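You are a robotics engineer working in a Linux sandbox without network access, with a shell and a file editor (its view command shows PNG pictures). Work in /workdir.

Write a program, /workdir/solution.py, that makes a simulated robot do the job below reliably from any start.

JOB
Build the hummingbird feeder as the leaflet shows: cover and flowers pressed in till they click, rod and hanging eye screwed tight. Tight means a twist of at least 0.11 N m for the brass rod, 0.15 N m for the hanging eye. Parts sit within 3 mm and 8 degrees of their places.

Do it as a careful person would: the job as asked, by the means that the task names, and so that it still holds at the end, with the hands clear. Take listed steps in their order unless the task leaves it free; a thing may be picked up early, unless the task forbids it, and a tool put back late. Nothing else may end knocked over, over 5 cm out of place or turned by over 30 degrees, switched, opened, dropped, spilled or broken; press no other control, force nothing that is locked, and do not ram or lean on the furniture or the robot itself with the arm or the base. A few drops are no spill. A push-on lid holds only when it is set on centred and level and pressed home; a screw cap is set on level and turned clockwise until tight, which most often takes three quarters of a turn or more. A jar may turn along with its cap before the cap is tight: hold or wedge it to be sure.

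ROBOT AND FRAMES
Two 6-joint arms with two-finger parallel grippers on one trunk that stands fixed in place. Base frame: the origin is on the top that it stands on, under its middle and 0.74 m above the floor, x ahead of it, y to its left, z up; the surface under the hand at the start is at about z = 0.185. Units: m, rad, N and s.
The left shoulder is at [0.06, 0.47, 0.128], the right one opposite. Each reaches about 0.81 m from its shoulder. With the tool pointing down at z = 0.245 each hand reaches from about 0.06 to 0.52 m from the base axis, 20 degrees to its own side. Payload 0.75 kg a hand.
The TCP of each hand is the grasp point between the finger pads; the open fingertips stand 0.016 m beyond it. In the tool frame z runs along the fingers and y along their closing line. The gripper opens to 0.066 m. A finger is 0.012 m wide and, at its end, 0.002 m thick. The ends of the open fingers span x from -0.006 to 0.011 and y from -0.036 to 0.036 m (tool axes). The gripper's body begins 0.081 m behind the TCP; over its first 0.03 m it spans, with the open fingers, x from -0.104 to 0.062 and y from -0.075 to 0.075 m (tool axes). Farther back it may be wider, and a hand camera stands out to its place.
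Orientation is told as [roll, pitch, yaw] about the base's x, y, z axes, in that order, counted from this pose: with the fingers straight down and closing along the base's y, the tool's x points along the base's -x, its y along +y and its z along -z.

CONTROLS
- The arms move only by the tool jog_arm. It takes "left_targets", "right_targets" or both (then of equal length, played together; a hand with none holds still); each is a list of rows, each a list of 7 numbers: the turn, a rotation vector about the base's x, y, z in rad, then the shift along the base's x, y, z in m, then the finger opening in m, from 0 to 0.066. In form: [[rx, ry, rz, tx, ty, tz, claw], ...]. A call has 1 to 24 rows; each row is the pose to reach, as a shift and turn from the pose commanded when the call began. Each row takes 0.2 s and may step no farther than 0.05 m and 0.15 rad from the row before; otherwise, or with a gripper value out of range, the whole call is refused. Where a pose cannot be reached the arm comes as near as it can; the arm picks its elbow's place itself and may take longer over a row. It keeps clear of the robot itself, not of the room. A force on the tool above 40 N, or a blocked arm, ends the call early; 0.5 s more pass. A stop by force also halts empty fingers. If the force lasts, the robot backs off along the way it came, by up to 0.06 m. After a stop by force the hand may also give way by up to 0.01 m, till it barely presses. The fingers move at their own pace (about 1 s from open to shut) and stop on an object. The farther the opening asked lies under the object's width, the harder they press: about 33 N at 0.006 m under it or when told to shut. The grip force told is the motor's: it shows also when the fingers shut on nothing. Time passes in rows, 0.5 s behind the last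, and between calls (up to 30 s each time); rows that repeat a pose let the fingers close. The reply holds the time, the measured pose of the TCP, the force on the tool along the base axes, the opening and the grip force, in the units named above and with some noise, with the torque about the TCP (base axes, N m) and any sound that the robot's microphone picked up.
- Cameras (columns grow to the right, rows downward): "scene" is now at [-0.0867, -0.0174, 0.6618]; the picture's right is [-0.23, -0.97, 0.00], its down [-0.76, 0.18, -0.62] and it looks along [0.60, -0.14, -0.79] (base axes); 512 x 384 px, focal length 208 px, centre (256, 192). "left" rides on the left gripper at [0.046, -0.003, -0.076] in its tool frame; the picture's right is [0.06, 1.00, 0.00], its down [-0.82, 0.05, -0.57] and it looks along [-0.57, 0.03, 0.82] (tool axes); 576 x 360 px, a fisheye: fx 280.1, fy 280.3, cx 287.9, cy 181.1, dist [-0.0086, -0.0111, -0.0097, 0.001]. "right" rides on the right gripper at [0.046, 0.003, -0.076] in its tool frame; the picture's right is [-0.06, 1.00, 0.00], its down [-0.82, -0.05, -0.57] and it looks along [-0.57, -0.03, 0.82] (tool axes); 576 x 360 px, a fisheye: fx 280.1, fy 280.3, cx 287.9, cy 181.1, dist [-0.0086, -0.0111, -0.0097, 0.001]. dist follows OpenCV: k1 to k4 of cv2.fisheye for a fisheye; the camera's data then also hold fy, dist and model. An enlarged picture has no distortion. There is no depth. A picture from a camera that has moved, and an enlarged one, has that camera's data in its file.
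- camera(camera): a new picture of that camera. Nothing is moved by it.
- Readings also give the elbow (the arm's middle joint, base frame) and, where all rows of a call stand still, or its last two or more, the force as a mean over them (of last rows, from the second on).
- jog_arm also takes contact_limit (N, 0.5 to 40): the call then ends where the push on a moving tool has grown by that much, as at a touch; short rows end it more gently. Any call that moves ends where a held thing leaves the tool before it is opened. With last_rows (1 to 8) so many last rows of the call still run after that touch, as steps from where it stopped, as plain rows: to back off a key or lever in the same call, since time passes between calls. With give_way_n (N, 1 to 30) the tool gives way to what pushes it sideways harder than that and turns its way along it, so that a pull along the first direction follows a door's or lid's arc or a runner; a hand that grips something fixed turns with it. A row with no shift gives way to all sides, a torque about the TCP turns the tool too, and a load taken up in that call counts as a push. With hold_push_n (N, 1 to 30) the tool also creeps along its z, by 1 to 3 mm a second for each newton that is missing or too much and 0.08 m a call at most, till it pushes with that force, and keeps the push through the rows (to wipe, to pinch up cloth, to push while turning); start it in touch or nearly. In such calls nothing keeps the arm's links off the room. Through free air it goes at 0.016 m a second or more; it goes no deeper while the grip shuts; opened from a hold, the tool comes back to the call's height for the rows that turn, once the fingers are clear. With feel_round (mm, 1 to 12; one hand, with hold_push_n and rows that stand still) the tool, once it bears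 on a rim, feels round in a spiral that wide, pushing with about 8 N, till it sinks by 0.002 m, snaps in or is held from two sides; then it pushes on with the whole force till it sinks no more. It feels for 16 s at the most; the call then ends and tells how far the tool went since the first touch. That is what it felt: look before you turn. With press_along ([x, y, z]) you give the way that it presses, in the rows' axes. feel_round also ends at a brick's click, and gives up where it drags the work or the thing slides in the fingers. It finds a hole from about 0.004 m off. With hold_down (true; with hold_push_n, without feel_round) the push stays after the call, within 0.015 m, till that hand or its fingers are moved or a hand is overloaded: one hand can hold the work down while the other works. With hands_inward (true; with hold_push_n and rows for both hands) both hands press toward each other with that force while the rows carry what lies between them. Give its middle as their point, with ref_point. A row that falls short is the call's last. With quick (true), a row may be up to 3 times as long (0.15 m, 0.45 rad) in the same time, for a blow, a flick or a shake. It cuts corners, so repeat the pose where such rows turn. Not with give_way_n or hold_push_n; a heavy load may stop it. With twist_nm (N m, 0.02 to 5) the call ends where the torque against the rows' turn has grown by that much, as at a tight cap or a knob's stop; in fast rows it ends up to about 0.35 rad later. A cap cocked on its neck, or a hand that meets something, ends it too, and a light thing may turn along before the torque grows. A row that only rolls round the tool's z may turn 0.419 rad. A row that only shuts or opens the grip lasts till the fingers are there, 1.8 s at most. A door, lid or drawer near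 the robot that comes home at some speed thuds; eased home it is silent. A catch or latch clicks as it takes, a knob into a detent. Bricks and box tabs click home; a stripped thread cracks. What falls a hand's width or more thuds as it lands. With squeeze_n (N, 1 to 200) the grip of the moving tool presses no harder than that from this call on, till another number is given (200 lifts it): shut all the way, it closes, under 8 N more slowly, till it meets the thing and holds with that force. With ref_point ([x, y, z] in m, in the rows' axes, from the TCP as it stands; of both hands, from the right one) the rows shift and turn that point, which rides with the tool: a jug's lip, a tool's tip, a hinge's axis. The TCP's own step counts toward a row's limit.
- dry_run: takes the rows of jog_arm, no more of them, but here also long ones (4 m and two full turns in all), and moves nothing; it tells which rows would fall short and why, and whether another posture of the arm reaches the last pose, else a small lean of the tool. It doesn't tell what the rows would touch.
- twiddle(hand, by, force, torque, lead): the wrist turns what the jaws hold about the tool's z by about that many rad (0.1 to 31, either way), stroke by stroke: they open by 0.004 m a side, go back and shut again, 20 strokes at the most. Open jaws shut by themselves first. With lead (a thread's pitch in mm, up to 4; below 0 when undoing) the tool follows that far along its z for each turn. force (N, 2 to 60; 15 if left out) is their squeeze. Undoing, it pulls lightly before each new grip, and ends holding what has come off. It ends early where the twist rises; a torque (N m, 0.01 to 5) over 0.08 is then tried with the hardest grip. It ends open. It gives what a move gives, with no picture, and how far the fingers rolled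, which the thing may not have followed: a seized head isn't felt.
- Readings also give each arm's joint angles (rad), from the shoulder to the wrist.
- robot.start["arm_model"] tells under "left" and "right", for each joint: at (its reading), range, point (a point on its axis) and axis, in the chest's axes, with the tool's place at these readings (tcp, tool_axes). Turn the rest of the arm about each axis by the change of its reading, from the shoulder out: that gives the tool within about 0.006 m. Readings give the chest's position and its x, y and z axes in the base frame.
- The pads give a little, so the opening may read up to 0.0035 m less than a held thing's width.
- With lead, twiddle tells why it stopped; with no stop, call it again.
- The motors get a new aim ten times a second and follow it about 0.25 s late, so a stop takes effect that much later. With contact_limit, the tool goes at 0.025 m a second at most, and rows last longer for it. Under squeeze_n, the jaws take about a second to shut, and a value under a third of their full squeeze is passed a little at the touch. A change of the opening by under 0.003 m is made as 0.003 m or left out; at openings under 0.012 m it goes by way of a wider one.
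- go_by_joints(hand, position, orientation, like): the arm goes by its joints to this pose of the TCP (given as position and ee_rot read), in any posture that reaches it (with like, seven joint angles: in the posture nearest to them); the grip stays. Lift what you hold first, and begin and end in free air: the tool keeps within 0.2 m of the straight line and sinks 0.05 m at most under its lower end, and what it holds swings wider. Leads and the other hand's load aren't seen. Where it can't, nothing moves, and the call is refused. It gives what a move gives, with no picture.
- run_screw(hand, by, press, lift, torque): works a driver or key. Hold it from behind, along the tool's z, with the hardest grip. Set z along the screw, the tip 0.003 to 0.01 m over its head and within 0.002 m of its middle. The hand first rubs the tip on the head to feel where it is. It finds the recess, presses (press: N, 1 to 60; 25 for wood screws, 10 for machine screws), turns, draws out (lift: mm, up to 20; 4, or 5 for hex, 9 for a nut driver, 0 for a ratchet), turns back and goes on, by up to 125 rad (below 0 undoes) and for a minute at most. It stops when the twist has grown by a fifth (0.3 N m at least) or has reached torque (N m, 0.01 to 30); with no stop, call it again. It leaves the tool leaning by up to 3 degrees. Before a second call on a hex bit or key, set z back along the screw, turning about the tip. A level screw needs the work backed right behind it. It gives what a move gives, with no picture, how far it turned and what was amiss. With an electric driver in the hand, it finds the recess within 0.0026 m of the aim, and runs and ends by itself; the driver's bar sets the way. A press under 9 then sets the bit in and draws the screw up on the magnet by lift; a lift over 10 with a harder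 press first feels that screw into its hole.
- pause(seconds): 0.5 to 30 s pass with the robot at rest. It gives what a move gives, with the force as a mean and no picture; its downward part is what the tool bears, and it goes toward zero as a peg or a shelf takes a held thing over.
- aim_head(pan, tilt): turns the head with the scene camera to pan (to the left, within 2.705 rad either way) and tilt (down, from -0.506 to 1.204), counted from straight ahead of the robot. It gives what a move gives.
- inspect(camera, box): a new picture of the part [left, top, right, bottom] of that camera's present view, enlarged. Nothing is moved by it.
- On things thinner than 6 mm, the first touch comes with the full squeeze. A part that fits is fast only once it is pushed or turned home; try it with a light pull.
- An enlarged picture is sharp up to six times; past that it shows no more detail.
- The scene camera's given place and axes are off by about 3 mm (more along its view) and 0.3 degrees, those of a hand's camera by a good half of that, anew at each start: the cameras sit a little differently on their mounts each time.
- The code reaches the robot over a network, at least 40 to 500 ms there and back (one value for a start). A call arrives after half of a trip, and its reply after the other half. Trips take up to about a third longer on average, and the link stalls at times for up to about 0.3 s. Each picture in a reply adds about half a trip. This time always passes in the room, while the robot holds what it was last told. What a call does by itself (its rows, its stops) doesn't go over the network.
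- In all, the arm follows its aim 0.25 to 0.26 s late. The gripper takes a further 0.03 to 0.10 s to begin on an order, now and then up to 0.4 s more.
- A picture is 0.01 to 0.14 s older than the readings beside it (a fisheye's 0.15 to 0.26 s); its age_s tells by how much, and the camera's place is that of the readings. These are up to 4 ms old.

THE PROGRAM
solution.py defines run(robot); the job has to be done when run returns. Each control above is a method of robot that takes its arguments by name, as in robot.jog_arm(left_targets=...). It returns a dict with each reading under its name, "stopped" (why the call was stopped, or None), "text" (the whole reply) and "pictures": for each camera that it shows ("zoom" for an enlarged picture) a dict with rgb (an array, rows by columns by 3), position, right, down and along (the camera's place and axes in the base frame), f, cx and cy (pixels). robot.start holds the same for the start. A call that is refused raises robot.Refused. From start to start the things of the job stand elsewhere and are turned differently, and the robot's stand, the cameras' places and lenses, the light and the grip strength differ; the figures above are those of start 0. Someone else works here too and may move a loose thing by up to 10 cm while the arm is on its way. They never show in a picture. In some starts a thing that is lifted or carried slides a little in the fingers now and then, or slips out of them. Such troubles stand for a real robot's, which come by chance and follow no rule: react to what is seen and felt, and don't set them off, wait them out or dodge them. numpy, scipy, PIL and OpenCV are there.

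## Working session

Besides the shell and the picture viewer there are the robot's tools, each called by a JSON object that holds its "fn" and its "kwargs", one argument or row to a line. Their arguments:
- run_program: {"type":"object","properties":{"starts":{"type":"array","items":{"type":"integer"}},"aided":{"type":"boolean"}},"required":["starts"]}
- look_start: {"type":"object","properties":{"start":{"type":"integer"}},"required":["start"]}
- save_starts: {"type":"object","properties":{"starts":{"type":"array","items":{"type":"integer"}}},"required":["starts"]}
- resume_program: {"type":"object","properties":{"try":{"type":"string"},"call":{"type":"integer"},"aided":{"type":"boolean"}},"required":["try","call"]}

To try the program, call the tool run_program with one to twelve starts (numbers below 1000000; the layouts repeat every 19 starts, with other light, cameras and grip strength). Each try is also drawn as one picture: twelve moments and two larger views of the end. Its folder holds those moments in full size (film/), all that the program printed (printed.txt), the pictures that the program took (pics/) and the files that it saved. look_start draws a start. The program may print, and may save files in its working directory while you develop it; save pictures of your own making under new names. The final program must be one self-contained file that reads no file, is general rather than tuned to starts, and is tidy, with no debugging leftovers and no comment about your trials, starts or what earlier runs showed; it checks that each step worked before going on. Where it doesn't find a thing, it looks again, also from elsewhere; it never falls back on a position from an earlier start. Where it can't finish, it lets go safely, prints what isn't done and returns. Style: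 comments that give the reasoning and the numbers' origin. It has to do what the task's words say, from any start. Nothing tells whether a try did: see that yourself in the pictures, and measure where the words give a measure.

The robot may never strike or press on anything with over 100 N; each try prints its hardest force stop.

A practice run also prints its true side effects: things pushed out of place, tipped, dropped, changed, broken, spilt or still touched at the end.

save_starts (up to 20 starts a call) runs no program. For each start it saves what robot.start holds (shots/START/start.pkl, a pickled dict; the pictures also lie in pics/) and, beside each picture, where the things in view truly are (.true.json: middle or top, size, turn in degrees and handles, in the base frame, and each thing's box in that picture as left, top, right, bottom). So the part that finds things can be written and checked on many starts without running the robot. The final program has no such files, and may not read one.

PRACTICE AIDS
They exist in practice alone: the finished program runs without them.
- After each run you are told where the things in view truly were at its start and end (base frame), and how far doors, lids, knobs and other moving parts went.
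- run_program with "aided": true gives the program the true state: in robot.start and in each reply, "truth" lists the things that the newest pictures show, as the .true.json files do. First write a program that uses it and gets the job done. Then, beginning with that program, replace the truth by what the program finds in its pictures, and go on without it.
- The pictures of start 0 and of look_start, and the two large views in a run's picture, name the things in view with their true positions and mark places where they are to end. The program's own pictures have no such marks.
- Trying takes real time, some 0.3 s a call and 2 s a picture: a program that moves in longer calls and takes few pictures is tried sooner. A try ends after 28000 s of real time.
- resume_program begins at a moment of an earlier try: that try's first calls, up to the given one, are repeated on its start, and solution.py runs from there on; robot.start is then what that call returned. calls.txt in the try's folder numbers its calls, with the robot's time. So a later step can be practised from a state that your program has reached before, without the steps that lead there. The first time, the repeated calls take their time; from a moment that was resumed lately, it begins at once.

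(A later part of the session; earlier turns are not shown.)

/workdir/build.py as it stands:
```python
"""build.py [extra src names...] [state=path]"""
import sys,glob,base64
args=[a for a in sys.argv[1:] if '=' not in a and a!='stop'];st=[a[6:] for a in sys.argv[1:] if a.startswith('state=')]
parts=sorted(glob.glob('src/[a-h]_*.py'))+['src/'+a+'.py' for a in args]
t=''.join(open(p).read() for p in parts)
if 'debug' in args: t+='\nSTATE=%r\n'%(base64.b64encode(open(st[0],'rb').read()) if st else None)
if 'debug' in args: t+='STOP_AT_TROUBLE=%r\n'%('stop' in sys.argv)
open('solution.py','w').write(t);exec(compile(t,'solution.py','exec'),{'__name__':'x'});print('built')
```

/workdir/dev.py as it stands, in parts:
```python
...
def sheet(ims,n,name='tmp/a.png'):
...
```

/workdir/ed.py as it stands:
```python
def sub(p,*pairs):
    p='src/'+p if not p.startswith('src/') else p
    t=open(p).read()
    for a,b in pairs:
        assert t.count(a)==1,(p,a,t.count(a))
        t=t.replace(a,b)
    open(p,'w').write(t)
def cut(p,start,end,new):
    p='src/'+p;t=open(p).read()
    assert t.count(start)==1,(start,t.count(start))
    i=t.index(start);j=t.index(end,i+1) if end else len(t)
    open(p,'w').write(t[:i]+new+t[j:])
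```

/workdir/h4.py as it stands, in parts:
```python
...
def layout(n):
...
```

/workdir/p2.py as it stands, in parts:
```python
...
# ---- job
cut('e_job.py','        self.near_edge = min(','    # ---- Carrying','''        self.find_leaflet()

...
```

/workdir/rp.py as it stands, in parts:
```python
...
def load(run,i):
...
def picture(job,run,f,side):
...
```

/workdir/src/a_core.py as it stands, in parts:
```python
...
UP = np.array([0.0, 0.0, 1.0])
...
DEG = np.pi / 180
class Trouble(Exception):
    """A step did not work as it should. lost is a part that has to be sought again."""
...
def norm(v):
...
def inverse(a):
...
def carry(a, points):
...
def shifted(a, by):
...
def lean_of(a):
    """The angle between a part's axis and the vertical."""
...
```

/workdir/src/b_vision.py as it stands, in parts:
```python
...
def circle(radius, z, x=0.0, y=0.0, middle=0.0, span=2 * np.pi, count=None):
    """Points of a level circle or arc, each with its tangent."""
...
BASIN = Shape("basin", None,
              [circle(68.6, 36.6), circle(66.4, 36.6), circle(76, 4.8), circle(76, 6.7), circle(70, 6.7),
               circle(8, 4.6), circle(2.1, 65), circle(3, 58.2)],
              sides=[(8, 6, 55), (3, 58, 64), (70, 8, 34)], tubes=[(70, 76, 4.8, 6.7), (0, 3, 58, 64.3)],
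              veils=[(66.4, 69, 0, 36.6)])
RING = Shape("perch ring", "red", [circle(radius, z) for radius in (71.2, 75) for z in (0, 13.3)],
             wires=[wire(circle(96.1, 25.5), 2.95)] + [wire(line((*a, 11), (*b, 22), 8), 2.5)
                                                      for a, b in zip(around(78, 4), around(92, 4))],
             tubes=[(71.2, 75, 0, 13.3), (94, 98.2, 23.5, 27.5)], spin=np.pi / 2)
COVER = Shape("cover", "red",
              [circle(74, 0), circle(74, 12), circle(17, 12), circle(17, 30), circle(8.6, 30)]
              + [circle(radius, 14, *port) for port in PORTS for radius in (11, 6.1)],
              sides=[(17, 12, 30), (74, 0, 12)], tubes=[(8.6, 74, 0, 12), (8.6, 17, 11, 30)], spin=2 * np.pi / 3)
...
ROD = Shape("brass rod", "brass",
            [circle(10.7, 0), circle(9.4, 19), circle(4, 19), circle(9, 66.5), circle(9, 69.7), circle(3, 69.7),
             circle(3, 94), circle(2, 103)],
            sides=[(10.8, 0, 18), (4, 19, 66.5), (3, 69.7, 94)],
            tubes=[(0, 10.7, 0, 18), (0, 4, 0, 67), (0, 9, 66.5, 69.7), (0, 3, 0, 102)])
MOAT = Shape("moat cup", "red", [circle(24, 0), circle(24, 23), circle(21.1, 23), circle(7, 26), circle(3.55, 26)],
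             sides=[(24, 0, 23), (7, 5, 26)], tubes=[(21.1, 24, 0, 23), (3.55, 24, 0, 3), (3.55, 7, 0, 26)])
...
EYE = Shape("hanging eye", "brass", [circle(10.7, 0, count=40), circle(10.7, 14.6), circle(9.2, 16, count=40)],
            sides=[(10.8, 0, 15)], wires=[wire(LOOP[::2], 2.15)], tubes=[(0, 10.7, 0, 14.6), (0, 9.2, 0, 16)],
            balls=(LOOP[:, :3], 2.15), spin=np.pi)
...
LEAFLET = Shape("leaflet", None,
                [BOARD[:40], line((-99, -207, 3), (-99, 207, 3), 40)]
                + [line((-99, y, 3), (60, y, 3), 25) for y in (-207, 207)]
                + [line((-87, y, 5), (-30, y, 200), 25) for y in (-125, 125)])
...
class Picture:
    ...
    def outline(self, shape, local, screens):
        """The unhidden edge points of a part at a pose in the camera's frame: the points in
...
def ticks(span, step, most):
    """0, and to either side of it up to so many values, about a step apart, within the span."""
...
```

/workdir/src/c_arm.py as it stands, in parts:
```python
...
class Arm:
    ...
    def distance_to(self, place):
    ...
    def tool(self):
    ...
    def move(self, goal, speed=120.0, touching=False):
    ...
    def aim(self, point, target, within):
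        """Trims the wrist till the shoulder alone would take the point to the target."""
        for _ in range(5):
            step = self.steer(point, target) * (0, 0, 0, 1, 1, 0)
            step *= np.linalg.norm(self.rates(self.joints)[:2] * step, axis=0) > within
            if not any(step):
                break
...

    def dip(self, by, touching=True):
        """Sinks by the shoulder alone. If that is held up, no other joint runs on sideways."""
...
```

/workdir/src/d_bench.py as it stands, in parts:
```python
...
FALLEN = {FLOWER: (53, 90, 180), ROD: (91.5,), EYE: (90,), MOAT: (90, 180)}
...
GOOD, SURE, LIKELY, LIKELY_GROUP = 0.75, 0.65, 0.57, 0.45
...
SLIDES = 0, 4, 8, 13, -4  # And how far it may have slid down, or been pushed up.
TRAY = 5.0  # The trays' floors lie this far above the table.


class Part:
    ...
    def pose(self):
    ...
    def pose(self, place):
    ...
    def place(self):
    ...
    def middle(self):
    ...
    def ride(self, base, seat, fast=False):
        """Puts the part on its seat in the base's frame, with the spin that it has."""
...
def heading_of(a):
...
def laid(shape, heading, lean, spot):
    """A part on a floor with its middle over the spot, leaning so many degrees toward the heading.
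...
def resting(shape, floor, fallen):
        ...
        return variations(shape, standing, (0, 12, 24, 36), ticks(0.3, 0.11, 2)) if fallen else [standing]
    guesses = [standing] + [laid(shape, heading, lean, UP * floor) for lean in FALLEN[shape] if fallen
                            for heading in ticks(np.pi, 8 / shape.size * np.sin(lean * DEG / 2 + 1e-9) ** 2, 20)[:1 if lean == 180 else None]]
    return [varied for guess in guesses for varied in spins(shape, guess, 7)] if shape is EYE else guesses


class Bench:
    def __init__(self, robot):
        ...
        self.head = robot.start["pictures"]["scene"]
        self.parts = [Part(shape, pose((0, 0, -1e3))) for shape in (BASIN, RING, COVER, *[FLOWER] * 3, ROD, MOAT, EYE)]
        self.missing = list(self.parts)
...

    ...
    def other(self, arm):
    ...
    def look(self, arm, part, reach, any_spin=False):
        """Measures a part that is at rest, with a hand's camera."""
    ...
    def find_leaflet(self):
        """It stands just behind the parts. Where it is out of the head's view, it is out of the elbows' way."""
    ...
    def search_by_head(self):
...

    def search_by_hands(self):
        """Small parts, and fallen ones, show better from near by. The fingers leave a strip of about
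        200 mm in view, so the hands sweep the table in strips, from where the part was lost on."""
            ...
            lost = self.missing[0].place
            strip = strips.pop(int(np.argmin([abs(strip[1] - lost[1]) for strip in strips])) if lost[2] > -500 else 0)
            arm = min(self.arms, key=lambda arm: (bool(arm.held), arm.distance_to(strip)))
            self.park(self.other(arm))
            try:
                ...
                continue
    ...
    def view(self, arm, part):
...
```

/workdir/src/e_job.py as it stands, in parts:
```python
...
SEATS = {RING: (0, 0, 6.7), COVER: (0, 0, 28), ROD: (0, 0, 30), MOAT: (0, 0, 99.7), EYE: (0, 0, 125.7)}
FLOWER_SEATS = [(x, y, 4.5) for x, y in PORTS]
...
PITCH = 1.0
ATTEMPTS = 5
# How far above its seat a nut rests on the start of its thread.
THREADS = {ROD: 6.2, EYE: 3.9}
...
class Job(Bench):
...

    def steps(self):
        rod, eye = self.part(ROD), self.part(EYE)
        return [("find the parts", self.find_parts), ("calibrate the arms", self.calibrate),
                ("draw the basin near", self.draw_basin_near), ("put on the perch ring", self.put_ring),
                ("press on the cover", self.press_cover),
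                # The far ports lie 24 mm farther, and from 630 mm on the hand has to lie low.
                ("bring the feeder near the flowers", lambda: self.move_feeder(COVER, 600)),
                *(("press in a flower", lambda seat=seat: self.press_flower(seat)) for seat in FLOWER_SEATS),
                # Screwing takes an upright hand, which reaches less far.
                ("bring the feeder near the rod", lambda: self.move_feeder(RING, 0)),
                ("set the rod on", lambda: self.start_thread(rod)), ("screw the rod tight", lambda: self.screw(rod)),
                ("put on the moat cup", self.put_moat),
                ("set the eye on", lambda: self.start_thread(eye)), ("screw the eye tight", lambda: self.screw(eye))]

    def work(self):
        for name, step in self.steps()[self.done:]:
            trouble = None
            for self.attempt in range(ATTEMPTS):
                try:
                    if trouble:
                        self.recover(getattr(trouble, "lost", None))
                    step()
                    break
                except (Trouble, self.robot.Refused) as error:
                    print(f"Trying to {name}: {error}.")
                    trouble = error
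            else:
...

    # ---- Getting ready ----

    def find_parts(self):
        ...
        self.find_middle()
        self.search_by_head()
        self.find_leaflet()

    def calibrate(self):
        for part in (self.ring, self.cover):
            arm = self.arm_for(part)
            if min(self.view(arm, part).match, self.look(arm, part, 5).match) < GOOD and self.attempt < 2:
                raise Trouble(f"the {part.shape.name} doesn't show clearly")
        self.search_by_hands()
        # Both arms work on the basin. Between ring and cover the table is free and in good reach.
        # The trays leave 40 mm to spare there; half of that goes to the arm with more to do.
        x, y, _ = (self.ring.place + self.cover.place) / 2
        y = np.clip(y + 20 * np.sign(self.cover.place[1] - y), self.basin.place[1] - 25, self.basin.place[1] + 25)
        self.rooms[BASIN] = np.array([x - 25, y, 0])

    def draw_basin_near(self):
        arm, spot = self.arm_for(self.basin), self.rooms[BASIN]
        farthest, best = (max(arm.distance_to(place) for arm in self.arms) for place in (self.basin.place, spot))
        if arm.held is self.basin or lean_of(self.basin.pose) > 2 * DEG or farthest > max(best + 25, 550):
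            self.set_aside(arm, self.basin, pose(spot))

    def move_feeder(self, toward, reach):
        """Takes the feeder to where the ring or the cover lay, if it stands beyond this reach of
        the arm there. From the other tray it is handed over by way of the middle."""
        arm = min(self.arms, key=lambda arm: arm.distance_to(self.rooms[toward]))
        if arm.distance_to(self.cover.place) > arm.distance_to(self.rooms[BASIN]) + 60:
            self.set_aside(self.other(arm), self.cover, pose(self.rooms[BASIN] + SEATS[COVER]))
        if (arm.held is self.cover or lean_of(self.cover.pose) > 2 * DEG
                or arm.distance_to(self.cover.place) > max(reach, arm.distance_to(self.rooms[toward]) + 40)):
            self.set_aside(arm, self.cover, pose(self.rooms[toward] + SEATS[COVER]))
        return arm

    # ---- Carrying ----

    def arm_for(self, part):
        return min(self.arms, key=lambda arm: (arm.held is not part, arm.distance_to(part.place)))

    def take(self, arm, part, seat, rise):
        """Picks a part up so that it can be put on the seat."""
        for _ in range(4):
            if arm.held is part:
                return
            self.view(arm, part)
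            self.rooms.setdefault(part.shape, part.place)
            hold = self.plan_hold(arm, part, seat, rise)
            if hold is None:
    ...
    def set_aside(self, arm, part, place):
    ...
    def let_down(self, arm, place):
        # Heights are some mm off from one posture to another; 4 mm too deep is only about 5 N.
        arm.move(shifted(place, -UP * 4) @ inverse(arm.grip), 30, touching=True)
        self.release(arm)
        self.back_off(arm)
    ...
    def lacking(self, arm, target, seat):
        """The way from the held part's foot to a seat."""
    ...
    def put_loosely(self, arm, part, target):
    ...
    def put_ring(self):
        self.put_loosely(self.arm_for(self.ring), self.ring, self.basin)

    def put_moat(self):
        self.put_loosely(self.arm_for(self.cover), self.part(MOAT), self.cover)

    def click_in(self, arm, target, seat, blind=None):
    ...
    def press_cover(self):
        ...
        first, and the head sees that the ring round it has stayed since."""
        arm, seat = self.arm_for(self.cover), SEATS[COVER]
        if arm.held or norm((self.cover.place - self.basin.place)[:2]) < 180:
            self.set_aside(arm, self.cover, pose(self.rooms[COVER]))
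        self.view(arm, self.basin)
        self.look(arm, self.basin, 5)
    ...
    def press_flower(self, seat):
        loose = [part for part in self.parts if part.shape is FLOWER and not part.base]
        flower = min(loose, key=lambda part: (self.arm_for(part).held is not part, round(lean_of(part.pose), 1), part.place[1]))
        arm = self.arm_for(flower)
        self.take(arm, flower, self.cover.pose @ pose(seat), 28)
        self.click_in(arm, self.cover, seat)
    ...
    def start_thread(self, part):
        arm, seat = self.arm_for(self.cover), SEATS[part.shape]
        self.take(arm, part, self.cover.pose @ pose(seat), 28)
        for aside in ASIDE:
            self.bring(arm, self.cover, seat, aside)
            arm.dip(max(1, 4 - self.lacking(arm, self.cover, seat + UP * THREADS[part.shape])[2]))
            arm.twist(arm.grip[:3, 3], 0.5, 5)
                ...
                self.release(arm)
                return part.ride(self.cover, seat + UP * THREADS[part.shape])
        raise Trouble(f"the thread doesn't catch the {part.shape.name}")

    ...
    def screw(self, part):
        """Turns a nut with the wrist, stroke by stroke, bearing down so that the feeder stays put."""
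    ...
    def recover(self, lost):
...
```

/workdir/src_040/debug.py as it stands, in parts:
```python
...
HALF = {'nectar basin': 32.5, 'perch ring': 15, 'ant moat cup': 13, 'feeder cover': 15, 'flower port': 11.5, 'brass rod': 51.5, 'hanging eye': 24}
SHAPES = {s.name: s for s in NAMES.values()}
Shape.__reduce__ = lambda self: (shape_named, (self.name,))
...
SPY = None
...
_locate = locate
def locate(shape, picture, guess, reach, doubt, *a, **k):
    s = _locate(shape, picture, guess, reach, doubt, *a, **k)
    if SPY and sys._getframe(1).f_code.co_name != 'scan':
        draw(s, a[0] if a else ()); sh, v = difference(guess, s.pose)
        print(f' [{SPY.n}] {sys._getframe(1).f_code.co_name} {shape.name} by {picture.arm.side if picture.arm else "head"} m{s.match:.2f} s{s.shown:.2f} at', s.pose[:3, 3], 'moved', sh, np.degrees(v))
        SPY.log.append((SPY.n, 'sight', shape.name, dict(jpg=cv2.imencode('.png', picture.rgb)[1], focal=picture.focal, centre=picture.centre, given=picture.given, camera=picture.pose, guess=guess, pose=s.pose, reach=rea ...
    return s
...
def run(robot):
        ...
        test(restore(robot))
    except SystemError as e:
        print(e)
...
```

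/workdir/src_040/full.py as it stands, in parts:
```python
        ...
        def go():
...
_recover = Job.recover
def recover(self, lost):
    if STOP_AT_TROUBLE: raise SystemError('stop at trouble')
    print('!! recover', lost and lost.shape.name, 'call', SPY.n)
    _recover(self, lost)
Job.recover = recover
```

```bash
cd /workdir; cat mv.py dev.py; python3 mv.py 040 2>&1 | tail -40
```

```text
"""mv.py runs: jumps of things that no hand is near"""
import pickle,glob,sys,numpy as np
for f in sorted(sum([glob.glob(f'runs/{a}*/log.pkl') for a in sys.argv[1:]],[])):
    last={};hands={};when={}
    try: L=pickle.load(open(f,'rb'))
    except Exception: continue
    for e in L:
        if not isinstance(e,tuple) or len(e)!=4 or e[1]=='sight': continue
        r=e[3];old=dict(hands)
        for s in('left','right'):
            if s+'_position' in r: hands[s]=np.array(r[s+'_position'])*1000
        for t in r.get('truth',[]):
            c=np.array(t['centre'])*1000;k=t['name']
            if k=='flower port':
                F=last.setdefault('F',[])
                if not any(np.linalg.norm(c-o)<8 for o in F):
                    if len(F)>=3 and min(np.linalg.norm(c-h) for h in [*hands.values(),*old.values()])>110: print(f.split('/')[1],e[0],k,c)
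                    F.append(c)
                continue
            if k in last and np.linalg.norm(c-last[k])>8 and min(np.linalg.norm(c-h) for h in hands.values())>115 and (c[2]<60 and abs(c[2]-last[k][2])<4):
                print(f.split('/')[1],'call',when[k],'->',e[0],'t',r.get('t'),k,last[k],'->',c,'yaw',t['yaw'],'hands',[h.round() for h in old.values()],[h.round() for h in hands.values()])
            last[k]=c;when[k]=e[0]
import pickle,cv2,numpy as np,glob,time,solution as s
from solution import *
np.set_printoptions(linewidth=200,suppress=True,precision=2)
NAMES={'nectar basin':BASIN,'perch ring':RING,'ant moat cup':MOAT,'feeder cover':COVER,'flower port':FLOWER,'brass rod':ROD,'hanging eye':EYE}
HALF={'nectar basin':32.5,'perch ring':15,'ant moat cup':13,'feeder cover':15,'flower port':11.5,'brass rod':51.5,'hanging eye':24}
def true_pose(t):
    return pose(np.array(t['centre'])*1000-[0,0,HALF[t['name']]],turn(UP*t['yaw']*DEG))
def survey_logs():
    for p in sorted(glob.glob('runs/01[01]_start*/log.pkl')):
        L=pickle.load(open(p,'rb'));T={}
        for o in L:
            for t in o['truth']:
                if t['name'] in NAMES:T[(t['name'],tuple(t['centre']))]=t
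        yield int(p.split('start')[1].split('/')[0]),[Picture(o['pictures']['zoom'],None,[]) for o in L[1:]],list(T.values())
def draw(sights,size=480):
    pic=sights[0].picture;im=cv2.resize(pic.rgb[...,::-1],(size,size),interpolation=cv2.INTER_CUBIC);k=size/pic.rgb.shape[0]
    for si in sights:
        p,u,n=pic.outline(si.shape,si.local,pic.screens)
        ok=pic.holds(u);u,n=u[ok],n[ok]
        if not len(u): continue
        o=pic.edge_offsets(u,n,2)
        for a,b in zip(u,o): cv2.circle(im,tuple((((a+.5)*k-.5)*16).astype(int)),14,(0,255,0) if abs(b)<1 else (255,0,0),-1,cv2.LINE_AA,4)
    return np.ascontiguousarray(im[::-1,::-1] if pic.arm else im)
def sheet(ims,n,name='tmp/a.png'):
    ims=list(ims)+[0*ims[0]]*(-len(ims)%n)
    cv2.imwrite(name,np.vstack([np.hstack(ims[i:i+n]) for i in range(0,len(ims),n)]))
def pic_of(d):
    p=object.__new__(Picture);p.rgb=cv2.imdecode(d['jpg'],1);p.arm=None;p.focal=d['focal'];p.centre=d['centre'];p.given=d['camera'];p.fields={}
    p.smooth=cv2.GaussianBlur(p.rgb.astype(np.float32),(0,0),0.8);p.screens=[]
    for f,m in d['screens']:
        b=object.__new__(Block);b.faces=f;p.screens.append((b,m))
    return p
SHAPES={x.name:x for x in NAMES.values()}
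def sights(run):
    for f in sorted(glob.glob(f'runs/{run}*/log.pkl')):
        for e in pickle.load(open(f,'rb')):
            if e[1]=='sight': e[3]['run']=f.split('/')[1];yield e[0],SHAPES[e[2]],e[3]
def vote(S,rs,zs):
    V=np.zeros((len(zs),len(rs)));a=np.arange(48)*2*np.pi/48
    for si in S:
        p=si.picture;R,Z,A=np.meshgrid(rs,zs,a);X=np.stack([R*np.cos(A),R*np.sin(A),Z],-1).reshape(-1,3);T=np.stack([-np.sin(A),np.cos(A),0*A],-1).reshape(-1,3)
        u=p.pixels(carry(si.local,X));t=unit(p.pixels(carry(si.local,X+.05*T))-u);n=np.c_[-t[:,1],t[:,0]]
        g=lambda o:cv2.remap(p.smooth,(u+o*n).astype('f').reshape(-1,48*len(rs),2),None,cv2.INTER_LINEAR,borderMode=cv2.BORDER_REPLICATE).reshape(-1,3)
        m=np.linalg.norm(g(.5)-g(-.5),axis=1);V+=(m/(m+6)).reshape(len(zs),len(rs),48).mean(2)
    return V/len(S)
def peaks(V,rs,zs,n=8):
    V=V.astype('f');k=np.argwhere(V>=cv2.dilate(V,np.ones((5,5))));k=sorted(k,key=lambda i:-V[tuple(i)])[:n]
    return ' '.join('(r%.1f z%.1f %.2f)'%(rs[j],zs[i],V[i,j]) for i,j in k)
def plot(x,y,c,title,size=(350,330),ylim=None):
    im=np.full((size[1],size[0],3),255,np.uint8);x=np.array(x);y=np.array(y)
    if not len(x): return im
    x0,x1=x.min()-1e-6,x.max()+1e-6;y0,y1=ylim or (y.min()-1e-6,y.max()+1e-6)
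    X=lambda v:int(40+(v-x0)/(x1-x0)*(size[0]-50));Y=lambda v:int(size[1]-20-(v-y0)/(y1-y0)*(size[1]-45))
    for v in np.linspace(y0,y1,5): cv2.line(im,(40,Y(v)),(size[0],Y(v)),(220,)*3);cv2.putText(im,'%.3g'%v,(0,Y(v)),0,.4,(0,0,0))
    for v in np.linspace(x0,x1,4): cv2.putText(im,'%.3g'%v,(X(v)-20,size[1]-4),0,.4,(0,0,0))
    for a,b,k in zip(x,y,c): cv2.circle(im,(X(a),Y(b)),2,(0,0,255) if k else (255,0,0),-1)
    cv2.putText(im,title,(60,15),0,.5,(0,0,0));return im
040_start11 537 flower port [ 377. -356.   54.]
040_start11 624 flower port [ 436. -300.   49.]
040_start3 call 82 -> 83 t 146.2 nectar basin [410. -13.  33.] -> [345. 118.  33.] yaw -113.0 hands [array([328., 452., 266.]), array([ 447., -389.,   64.])] [array([328., 452., 266.]), array([ 467., -100.,   82.])]
040_start3 call 82 -> 83 t 146.2 ant moat cup [ 585. -229.   18.] -> [546.   3.  18.] yaw 95.0 hands [array([328., 452., 266.]), array([ 447., -389.,   64.])] [array([328., 452., 266.]), array([ 467., -100.,   82.])]
040_start3 call 82 -> 83 t 146.2 feeder cover [451. 237.  20.] -> [435. 290.  20.] yaw 76.0 hands [array([328., 452., 266.]), array([ 447., -389.,   64.])] [array([328., 452., 266.]), array([ 467., -100.,   82.])]
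040_start3 83 flower port [576. 194.  19.]
040_start3 83 flower port [590. 253.  19.]
040_start3 call 82 -> 83 t 146.2 flower tray [491. 237.   9.] -> [473. 282.   9.] yaw 76.0 hands [array([328., 452., 266.]), array([ 447., -389.,   64.])] [array([328., 452., 266.]), array([ 467., -100.,   82.])]
040_start4 408 flower port [  53. -188.   57.]
```

```bash
cd /workdir && ls runs | tail -30; python3 mv.py 02 03 2>&1 | tail -20 | cut -c1-260; grep -n "moat" runs/040_start9/printed.txt | head -20; python3 - <<'E'
import pickle,numpy as np
L=pickle.load(open('runs/040_start9/log.pkl','rb'))
last=None
for e in L:
    if e[1]=='sight': continue
    for t in e[3].get('truth',[]):
        if t['name']=='ant moat cup':
            c=np.round(np.array(t['centre'])*1000)
            if last is None or abs(c-last).max()>3 or (e[0]>190 and e[0]<420 and e[0]%1==0 and False): print('prev seen',globals().get('pn'),e[0],c,e[3].get('right_position'))
            last=c;pn=e[0]
E
```

```text
020_start0
021_start0
022_start0
023_start0
024_start0
025_start0
026_start19
027_start19
028_start19
029_start19
030_start19
031_start19
032_start19
033_start19
034_start1
034_start4
034_start9
035_start1
036_start1
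037_start1
038_start0
038_start1
038_start2
038_start3
040_start0
040_start11
040_start2
040_start3
040_start4
040_start9
031_start19 435 flower port [ 441. -368.   51.]
031_start19 435 flower port [ 359. -354.   53.]
031_start19 449 flower port [ 431. -369.   51.]
031_start19 449 flower port [ 349. -355.   54.]
031_start19 453 flower port [ 400. -292.   49.]
033_start19 call 516 -> 517 t 810.1 nectar basin [ 416. -334.   38.] -> [ 415. -325.   38.] yaw -116.0 hands [array([318., 448., 273.]), array([ 413., -330.,  173.])] [array([318., 448., 273.]), array([ 414., -331.,  174.])]
033_start19 call 516 -> 517 t 810.1 perch ring [ 416. -335.   26.] -> [ 415. -326.   26.] yaw 87.0 hands [array([318., 448., 273.]), array([ 413., -330.,  173.])] [array([318., 448., 273.]), array([ 414., -331.,  174.])]
033_start19 call 516 -> 517 t 810.1 feeder cover [ 416. -334.   48.] -> [ 415. -325.   48.] yaw 41.0 hands [array([318., 448., 273.]), array([ 413., -330.,  173.])] [array([318., 448., 273.]), array([ 414., -331.,  174.])]
033_start19 517 flower port [ 368. -334.   49.]
036_start1 436 flower port [ 468. -216.   62.]
036_start1 436 flower port [ 415. -152.   63.]
036_start1 436 flower port [ 386. -230.   64.]
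036_start1 440 flower port [ 470. -210.   71.]
036_start1 440 flower port [ 409. -153.   72.]
036_start1 440 flower port [ 390. -234.   71.]
037_start1 442 flower port [ 471. -216.   62.]
037_start1 442 flower port [ 418. -151.   62.]
037_start1 442 flower port [ 389. -229.   60.]
038_start1 call 63 -> 64 t 120.8 perch ring [ 393. -214.   20.] -> [ 420. -201.   20.] yaw 101.0 hands [array([332., 456., 263.]), array([ 358., -291.,  180.])] [array([332., 456., 263.]), array([ 414., -312.,   70.])]
038_start1 422 flower port [ 384. -219.   52.]
221:## 12 put on the moat cup call 442 t 749.0
222: [446] sight_of moat cup by right m0.03 s1.00 at [ 550.3 -208.1   -3.7] moved [-24.5 -13.   -3.5] [ 0.2 -0.1 -0.1]
223:Trying to put on the moat cup: the moat cup isn't where it should be.
224:!! recover moat cup call 446
225:## 12 put on the moat cup call 456 t 770.4
226: [459] sight_of moat cup by right m0.95 s0.96 at [ 541.6 -253.     3. ] moved [-0.9 -0.5  3.9] [-0.2 -0.1  0. ]
227: [462] sight_of moat cup by right m0.95 s1.00 at [ 541.1 -252.7    3.1] moved [-0.4  0.3  0.1] [-0.2  0.1 -0.1]
231: [468] sight_of moat cup by right m0.96 s0.91 at [ 540.9 -252.3   32.5] moved [-0.1  0.6 -0.3] [ 0.1  0.  -0. ]
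232: [471] sight_of moat cup by right m0.95 s0.91 at [ 407.4 -256.4  175.5] moved [-0.   0.   0.1] [ 0. -0.  0.]
236: [478] sight_of moat cup by right m0.96 s0.88 at [ 408.6 -255.1  136.4] moved [-0.  -0.1  0.1] [-0.2 -0.   0. ]
238: [481] sight_of moat cup by right m0.92 s0.97 at [ 408.4 -255.7  132.2] moved [-0.2 -0.6 -4.2] [-0.2  0.1 -0. ]
prev seen None 1 [ 576. -197.   18.] [0.3367, -0.7087, 0.2475]
prev seen 443 444 [ 561. -223.   18.] [0.5388, -0.2181, 0.088]
prev seen 444 445 [ 543. -253.   18.] [0.5387, -0.2181, 0.0921]
prev seen 466 467 [ 542. -253.   47.] [0.5426, -0.2526, 0.0601]
prev seen 468 469 [ 409. -255.  181.] [0.4077, -0.2538, 0.1933]
prev seen 469 470 [ 408. -256.  190.] [0.4061, -0.2545, 0.2022]
prev seen 472 473 [ 409. -255.  170.] [0.4081, -0.2531, 0.1822]
prev seen 473 474 [ 409. -255.  162.] [0.4081, -0.253, 0.1744]
prev seen 474 475 [ 410. -255.  156.] [0.4089, -0.2525, 0.1682]
prev seen 475 476 [ 410. -254.  151.] [0.4091, -0.2522, 0.1634]
prev seen 478 479 [ 409. -255.  146.] [0.4093, -0.2526, 0.1624]
prev seen 503 504 [ 409. -255.  151.] [0.4072, -0.2538, 0.1894]
prev seen 505 506 [ 410. -255.  146.] [0.4076, -0.2533, 0.1848]
```

```bash
cd /workdir && cat > p3.py <<'E'
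from ed import *
cut('d_bench.py','    guesses = [standing] + [laid(','    return [varied for guess in guesses for varied in spins','''    guesses = [standing]
    for lean in FALLEN[shape] if fallen else ():
        headings = ticks(np.pi, 8 / shape.size, 20) if lean < 180 else [0]
        guesses += [laid(shape, heading, lean, UP * floor) for heading in headings]
''')
sub('d_bench.py',
('''    def search_by_hands(self):
''','''    def free_arm(self, place):
        return min(self.arms, key=lambda arm: (bool(arm.held), arm.distance_to(place)))

    def look_again(self, part):
        """A part may have stayed where it was, and only have shown badly from one side."""
        self.missing.remove(part)
        try:
            found = self.view(self.free_arm(part.place), part).match > SURE
        except Trouble:
            found = False
        if not found:
            self.missing.append(part)

    def search_by_hands(self):
'''),
('''            arm = min(self.arms, key=lambda arm: (bool(arm.held), arm.distance_to(strip)))
''','''            arm = self.free_arm(strip)
'''))
cut('e_job.py','    def steps(self):','    # ---- Getting ready','''    def steps(self):
        rod, eye = self.part(ROD), self.part(EYE)
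        return [("find the parts", self.find_parts), ("calibrate the arms", self.calibrate),
                ("put on the perch ring", self.put_ring), ("press on the cover", self.press_cover),
                *(("press in a flower", lambda seat=seat: self.press_flower(seat)) for seat in FLOWER_SEATS),
                ("set the rod on", lambda: self.start_thread(rod)), ("screw the rod tight", lambda: self.screw(rod)),
                ("put on the moat cup", self.put_moat),
                ("set the eye on", lambda: self.start_thread(eye)), ("screw the eye tight", lambda: self.screw(eye))]

    def work(self):
        for name, step in self.steps()[self.done:]:
            trouble = None
            for self.attempt in range(ATTEMPTS):
                try:
                    if trouble:
                        self.recover(getattr(trouble, "lost", None))
                    step()
                    break
                except Exception as error:  # Whatever it is, the hands must get clear and let go.
                    print(f"Trying to {name}: {error}.")
                    trouble = error
            else:
                return
            self.done += 1

''')
cut('e_job.py','    def calibrate(self):','    def take(self','''    def calibrate(self):
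        for part in (self.ring, self.cover):
            arm = self.arm_for(part.place)
            if min(self.view(arm, part).match, self.look(arm, part, 5).match) < GOOD and self.attempt < 2:
                raise Trouble(f"the {part.shape.name} doesn't show clearly")
            self.rooms[part.shape] = part.place
        self.search_by_hands()
        # Both arms work on the basin. Between ring and cover the table is free and in good reach.
        # The trays leave 40 mm to spare there; half of that goes to the arm with more to do.
        x, y, _ = (self.ring.place + self.cover.place) / 2
        y = np.clip(y + 20 * np.sign(self.cover.place[1] - y), self.basin.place[1] - 25, self.basin.place[1] + 25)
        self.rooms[BASIN] = np.array([x - 25, y, 0])

    def arm_for(self, place, part=None):
        """The nearer arm, unless the other holds the part already."""
        return min(self.arms, key=lambda arm: (not part or arm.held is not part, arm.distance_to(place)))

    def busy(self, but):
        return any(arm.held not in (None, but) for arm in self.arms)

    def draw_basin_near(self):
        arm, spot = self.arm_for(self.basin.place, self.basin), self.rooms[BASIN]
        farthest, best = (max(arm.distance_to(place) for arm in self.arms) for place in (self.basin.place, spot))
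        wanted = arm.held or lean_of(self.basin.pose) > 2 * DEG or farthest > max(best + 25, 550)
        if wanted and not self.busy(self.basin):
            self.set_aside(arm, self.basin, pose(spot))

    def move_feeder(self, toward, reach):
        """Takes the feeder to where the ring or the cover lay, if it stands beyond this reach of the
        arm there, and gives that arm. From the other tray it is handed over by way of the middle."""
        room, feeder = self.rooms[toward], self.cover
        arm = self.arm_for(room)
        if self.busy(feeder):
            return arm
        if self.other(arm).held or arm.distance_to(feeder.place) > arm.distance_to(self.rooms[BASIN]) + 110:
            self.set_aside(self.other(arm), feeder, pose(self.rooms[BASIN] + SEATS[COVER]))
        far = arm.distance_to(feeder.place) > max(reach, arm.distance_to(room) + 40)
        if arm.held or far or lean_of(feeder.pose) > 2 * DEG:
            self.set_aside(arm, feeder, pose(room + SEATS[COVER]))
        return arm

    def ready_to_screw(self):
        """Screwing takes an upright hand, which reaches less far. So the feeder goes onto the rod's tray."""
        return self.move_feeder(RING, 0)

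    # ---- Carrying ----

''')
sub('e_job.py',
('ATTEMPTS = 5','ATTEMPTS = 6'),
('''        for _ in range(4):
            if arm.held is part:''','''        for _ in range(5):
            if arm.held is part:'''),
('''            self.rooms.setdefault(part.shape, part.place)
''',''),
('''        # Heights are some mm off from one posture to another; 4 mm too deep is only about 5 N.
        arm.move(shifted(place, -UP * 4) @ inverse(arm.grip), 30, touching=True)
''','''        """Heights are some mm off from one posture to another, so the hand sinks on till it is held up."""
        arm.move(place @ inverse(arm.grip), 30, touching=True)
        for _ in range(2):
            before = arm.tool[2, 3]
            arm.dip(6)
            if before - arm.tool[2, 3] < 3:
                break
'''),
('''        self.put_loosely(self.arm_for(self.ring), self.ring, self.basin)
''','''        self.draw_basin_near()
        self.put_loosely(self.arm_for(self.rooms[RING]), self.ring, self.basin)
'''),
('''        self.put_loosely(self.arm_for(self.cover), self.part(MOAT), self.cover)
''','''        self.put_loosely(self.ready_to_screw(), self.part(MOAT), self.cover)
'''),
('''        arm, seat = self.arm_for(self.cover), SEATS[COVER]
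        if arm.held or norm((self.cover.place - self.basin.place)[:2]) < 180:
            self.set_aside(arm, self.cover, pose(self.rooms[COVER]))
''','''        arm, seat = self.arm_for(self.rooms[COVER]), SEATS[COVER]
        if arm.held is self.cover or norm((self.cover.place - self.basin.place)[:2]) < 170:
            self.set_aside(arm, self.cover, pose(self.rooms[COVER]))
        self.draw_basin_near()
'''),
('''        flower = min(loose, key=lambda part: (self.arm_for(part).held is not part, round(lean_of(part.pose), 1), part.place[1]))
        arm = self.arm_for(flower)
''','''        # The far ports lie 24 mm farther than the middle, and from 630 mm on the hand has to lie low.
        arm = self.move_feeder(COVER, 600)
        flower = arm.held or min(loose, key=lambda part: (round(lean_of(part.pose), 1), part.place[1]))
'''),
('''        arm, seat = self.arm_for(self.cover), SEATS[part.shape]
        self.take(arm, part, self.cover.pose @ pose(seat), 28)
''','''        arm, seat = self.ready_to_screw(), SEATS[part.shape]
        start = seat + UP * THREADS[part.shape]
        if not arm.held and norm(part.place - carry(self.cover.pose, start)) < 4:
            return part.ride(self.cover, start)
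        self.take(arm, part, self.cover.pose @ pose(seat), 28)
'''),
('''self.lacking(arm, self.cover, seat + UP * THREADS[part.shape])[2]))''','''self.lacking(arm, self.cover, start)[2]))'''),
('''                return part.ride(self.cover, seat + UP * THREADS[part.shape])
''','''                return part.ride(self.cover, start)
'''),
('''        arm, seat = self.arm_for(self.cover), SEATS[part.shape]
        width, height''','''        arm, seat = self.ready_to_screw(), SEATS[part.shape]
        width, height'''),
('''            self.search_by_head()
            self.search_by_hands()

''','''            self.search_by_head()
            for part in [part for part in self.missing if part.place[2] > NOWHERE[2]]:
                self.look_again(part)
            self.search_by_hands()

'''),
('''            except (Trouble, self.robot.Refused) as error:
                print(f"The {arm''','''            except Exception as error:
                print(f"The {arm'''),
)
sub('d_bench.py',
('''TRAY = 5.0  # The trays' floors lie this far above the table.
''','''TRAY = 5.0  # The trays' floors lie this far above the table.
NOWHERE = np.array([0, 0, -1e3])  # The place of a part that hasn't been seen yet.
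'''),
('pose((0, 0, -1e3))','pose(NOWHERE)'),
('if lost[2] > -500 else 0','if lost[2] > NOWHERE[2] else 0'))
sub('debug.py',
('''def locate(shape, picture, guess, reach, doubt, *a, **k):
    s = _locate(shape, picture, guess, reach, doubt, *a, **k)
''','''def locate(shape, picture, guesses, reach, doubt, *a, **k):
    s = _locate(shape, picture, guesses, reach, doubt, *a, **k); guess = guesses[0]
'''),
("guess=guess, pose","guess=guess, guesses=guesses, members=[(m.name, l) for m, l in getattr(shape, 'members', [])], pose"),
("SHAPES = {s.name: s for s in NAMES.values()}","SHAPES = {s.name: s for s in [*NAMES.values(), LEAFLET]}"),
("except SystemError as e:","except KeyboardInterrupt as e:"))
sub('full.py',("raise SystemError(","raise KeyboardInterrupt("),
("""            step()
""","""            try: step()
            except (Trouble, SPY.Refused): raise
            except Exception:
                import traceback; print(traceback.format_exc()); raise
"""),
("""    _recover(self, lost)
""","""    try: _recover(self, lost)
    except (Trouble, SPY.Refused): raise
    except Exception:
        import traceback; print(traceback.format_exc()); raise
"""))
E
python3 p3.py && python3 build.py debug full && grep -n "arm_for" src/e_job.py
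```

```text
built
68:            arm = self.arm_for(part.place)
79:    def arm_for(self, place, part=None):
87:        arm, spot = self.arm_for(self.basin.place, self.basin), self.rooms[BASIN]
97:        arm = self.arm_for(room)
256:        self.put_loosely(self.arm_for(self.rooms[RING]), self.ring, self.basin)
274:        arm, seat = self.arm_for(self.rooms[COVER]), SEATS[COVER]
```

```bash
cd /workdir && python3 - <<'E'
from ed import *
sub('e_job.py',("self.rooms[BASIN]) + 110","self.rooms[BASIN]) + 60"),("[:2]) < 170:","[:2]) < 180:"))
E
python3 build.py debug full; ls shots; ls runs/040_start0/pics | head; python3 - <<'E'
import json
j=json.load(open('shots/0/pics/000_scene.true.json'))
j=j if isinstance(j,list) else j.get('things',j)
for t in j: print({k:v for k,v in t.items() if k!='box'})
E
```

```text
built
0
1
10
11
12
13
14
15
18
2
3
4
5
6
7
8
9
000_left.json
000_left.png
000_right.json
000_right.png
000_scene.json
000_scene.png
010_scene.json
010_scene.png
012_scene.json
012_scene.png
{'name': 'nectar basin', 'centre': [0.46, -0.089, 0.033], 'size': [0.152, 0.152, 0.065], 'yaw': -67.0, 'tilt': 0, 'foot_top_z': [0.0, 0.065]}
{'name': 'perch ring', 'centre': [0.421, -0.327, 0.02], 'size': [0.2, 0.2, 0.03], 'yaw': 91.0, 'tilt': 0, 'foot_top_z': [0.005, 0.035]}
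{'name': 'ant moat cup', 'centre': [0.585, -0.264, 0.018], 'size': [0.048, 0.048, 0.026], 'yaw': 91.0, 'tilt': 0, 'foot_top_z': [0.005, 0.031]}
{'name': 'feeder cover', 'centre': [0.431, 0.142, 0.02], 'size': [0.148, 0.148, 0.03], 'yaw': 90.0, 'tilt': 0, 'foot_top_z': [0.005, 0.035]}
{'name': 'flower port', 'centre': [0.591, 0.084, 0.019], 'size': [0.029, 0.029, 0.023], 'yaw': 90.0, 'tilt': 0, 'foot_top_z': [0.007, 0.03]}
{'name': 'flower port', 'centre': [0.591, 0.144, 0.019], 'size': [0.029, 0.029, 0.023], 'yaw': 90.0, 'tilt': 0, 'foot_top_z': [0.007, 0.03]}
{'name': 'flower port', 'centre': [0.624, 0.245, 0.017], 'size': [0.029, 0.029, 0.023], 'yaw': -80.0, 'tilt': 0, 'foot_top_z': [0.005, 0.028]}
{'name': 'brass rod', 'centre': [0.589, -0.336, 0.057], 'size': [0.022, 0.022, 0.103], 'yaw': 91.0, 'tilt': 0, 'foot_top_z': [0.005, 0.108]}
{'name': 'hanging eye', 'centre': [0.59, -0.396, 0.029], 'size': [0.033, 0.022, 0.047], 'yaw': 91.0, 'tilt': 0, 'foot_top_z': [0.005, 0.052]}
{'name': 'breakfast plate', 'centre': [0.255, -0.83, 0.196], 'size': [0.22, 0.22, 0.022], 'yaw': 180.0, 'tilt': 0, 'foot_top_z': [0.185, 0.207]}
{'name': 'berry bowl', 'centre': [0.295, -1.035, 0.208], 'size': [0.124, 0.121, 0.046], 'yaw': 180.0, 'tilt': 0, 'foot_top_z': [0.185, 0.231]}
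```

```bash
cd /workdir && cat > j1.py <<'E'
from dev import *
import json,sys
from h4 import layout
ims=[]
for d in ['040_start0','038_start1','040_start2','040_start3','040_start4','040_start9','040_start11']:
    n=int(d.split('start')[1]);job=layout(n)
    f=sorted(glob.glob(f'runs/{d}/pics/*_scene.png'))[2]
    h=json.load(open(f[:-4]+'.json'));h['rgb']=cv2.imread(f)[...,::-1].copy();job.head=h
    job.middle=np.array([np.median([job.ring.place[0],job.cover.place[0]])+70,0,0])
    got=[];old=s.locate
    def spy(*a,**k): r=old(*a,**k);got.append(r);return r
    s.locate=spy;t=time.time();job.find_leaflet();s.locate=old
    tr=[t for g in glob.glob(f'shots/{n}/pics/*.true.json') for t in (lambda j:j if isinstance(j,list) else j.get('things',j))(json.load(open(g))) if 'leaf' in t['name'] or 'stand' in t['name'] or 'instr' in t['name']]
    si=got[0];print(d,f[-14:],'m%.2f s%.2f'%(si.match,si.shown),si.pose[:3,3],np.degrees(heading_of(si.pose)).round(1),'near',round(job.near_edge),'%.1fs'%(time.time()-t),[(t['name'],t['centre'],t['yaw']) for t in tr[:1]])
    im=h['rgb'][...,::-1].copy();p,u,nn=si.picture.outline(LEAFLET,si.local,[])
    for a in u: cv2.circle(im,tuple((a*16).astype(int)),12,(0,255,0),-1,cv2.LINE_AA,4)
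    ims.append(im)
sheet(ims,3)
E
python3 j1.py
```

```text
040_start0 /012_scene.png m0.76 s1.00 [184.34 -67.05  -0.02] -0.4 near 301 0.1s []
038_start1 /009_scene.png m0.70 s1.00 [179.46  43.28  -0.  ] 0.1 near 288 0.1s [('feeder leaflet', [0.18, 0.04, 0.133], 90.0)]
040_start2 /012_scene.png m0.71 s1.00 [186.01 100.23  -0.01] 1.2 near 312 0.1s [('feeder leaflet', [0.183, 0.095, 0.133], 91.0)]
040_start3 /011_scene.png m0.85 s1.00 [185.3   46.37   0.01] 1.0 near 298 0.1s [('feeder leaflet', [0.181, 0.048, 0.133], 91.0)]
040_start4 /011_scene.png m0.29 s0.78 [-243.88 -107.31   -0.  ] -0.2 near -102 0.1s []
040_start9 /011_scene.png m0.82 s1.00 [176.06  51.23   0.  ] 0.6 near 290 0.1s [('feeder leaflet', [0.179, 0.052, 0.133], 90.0)]
040_start11 /012_scene.png m0.93 s1.00 [177.06  32.38   0.02] 0.0 near 301 0.1s [('feeder leaflet', [0.178, 0.032, 0.133], 90.0)]
```

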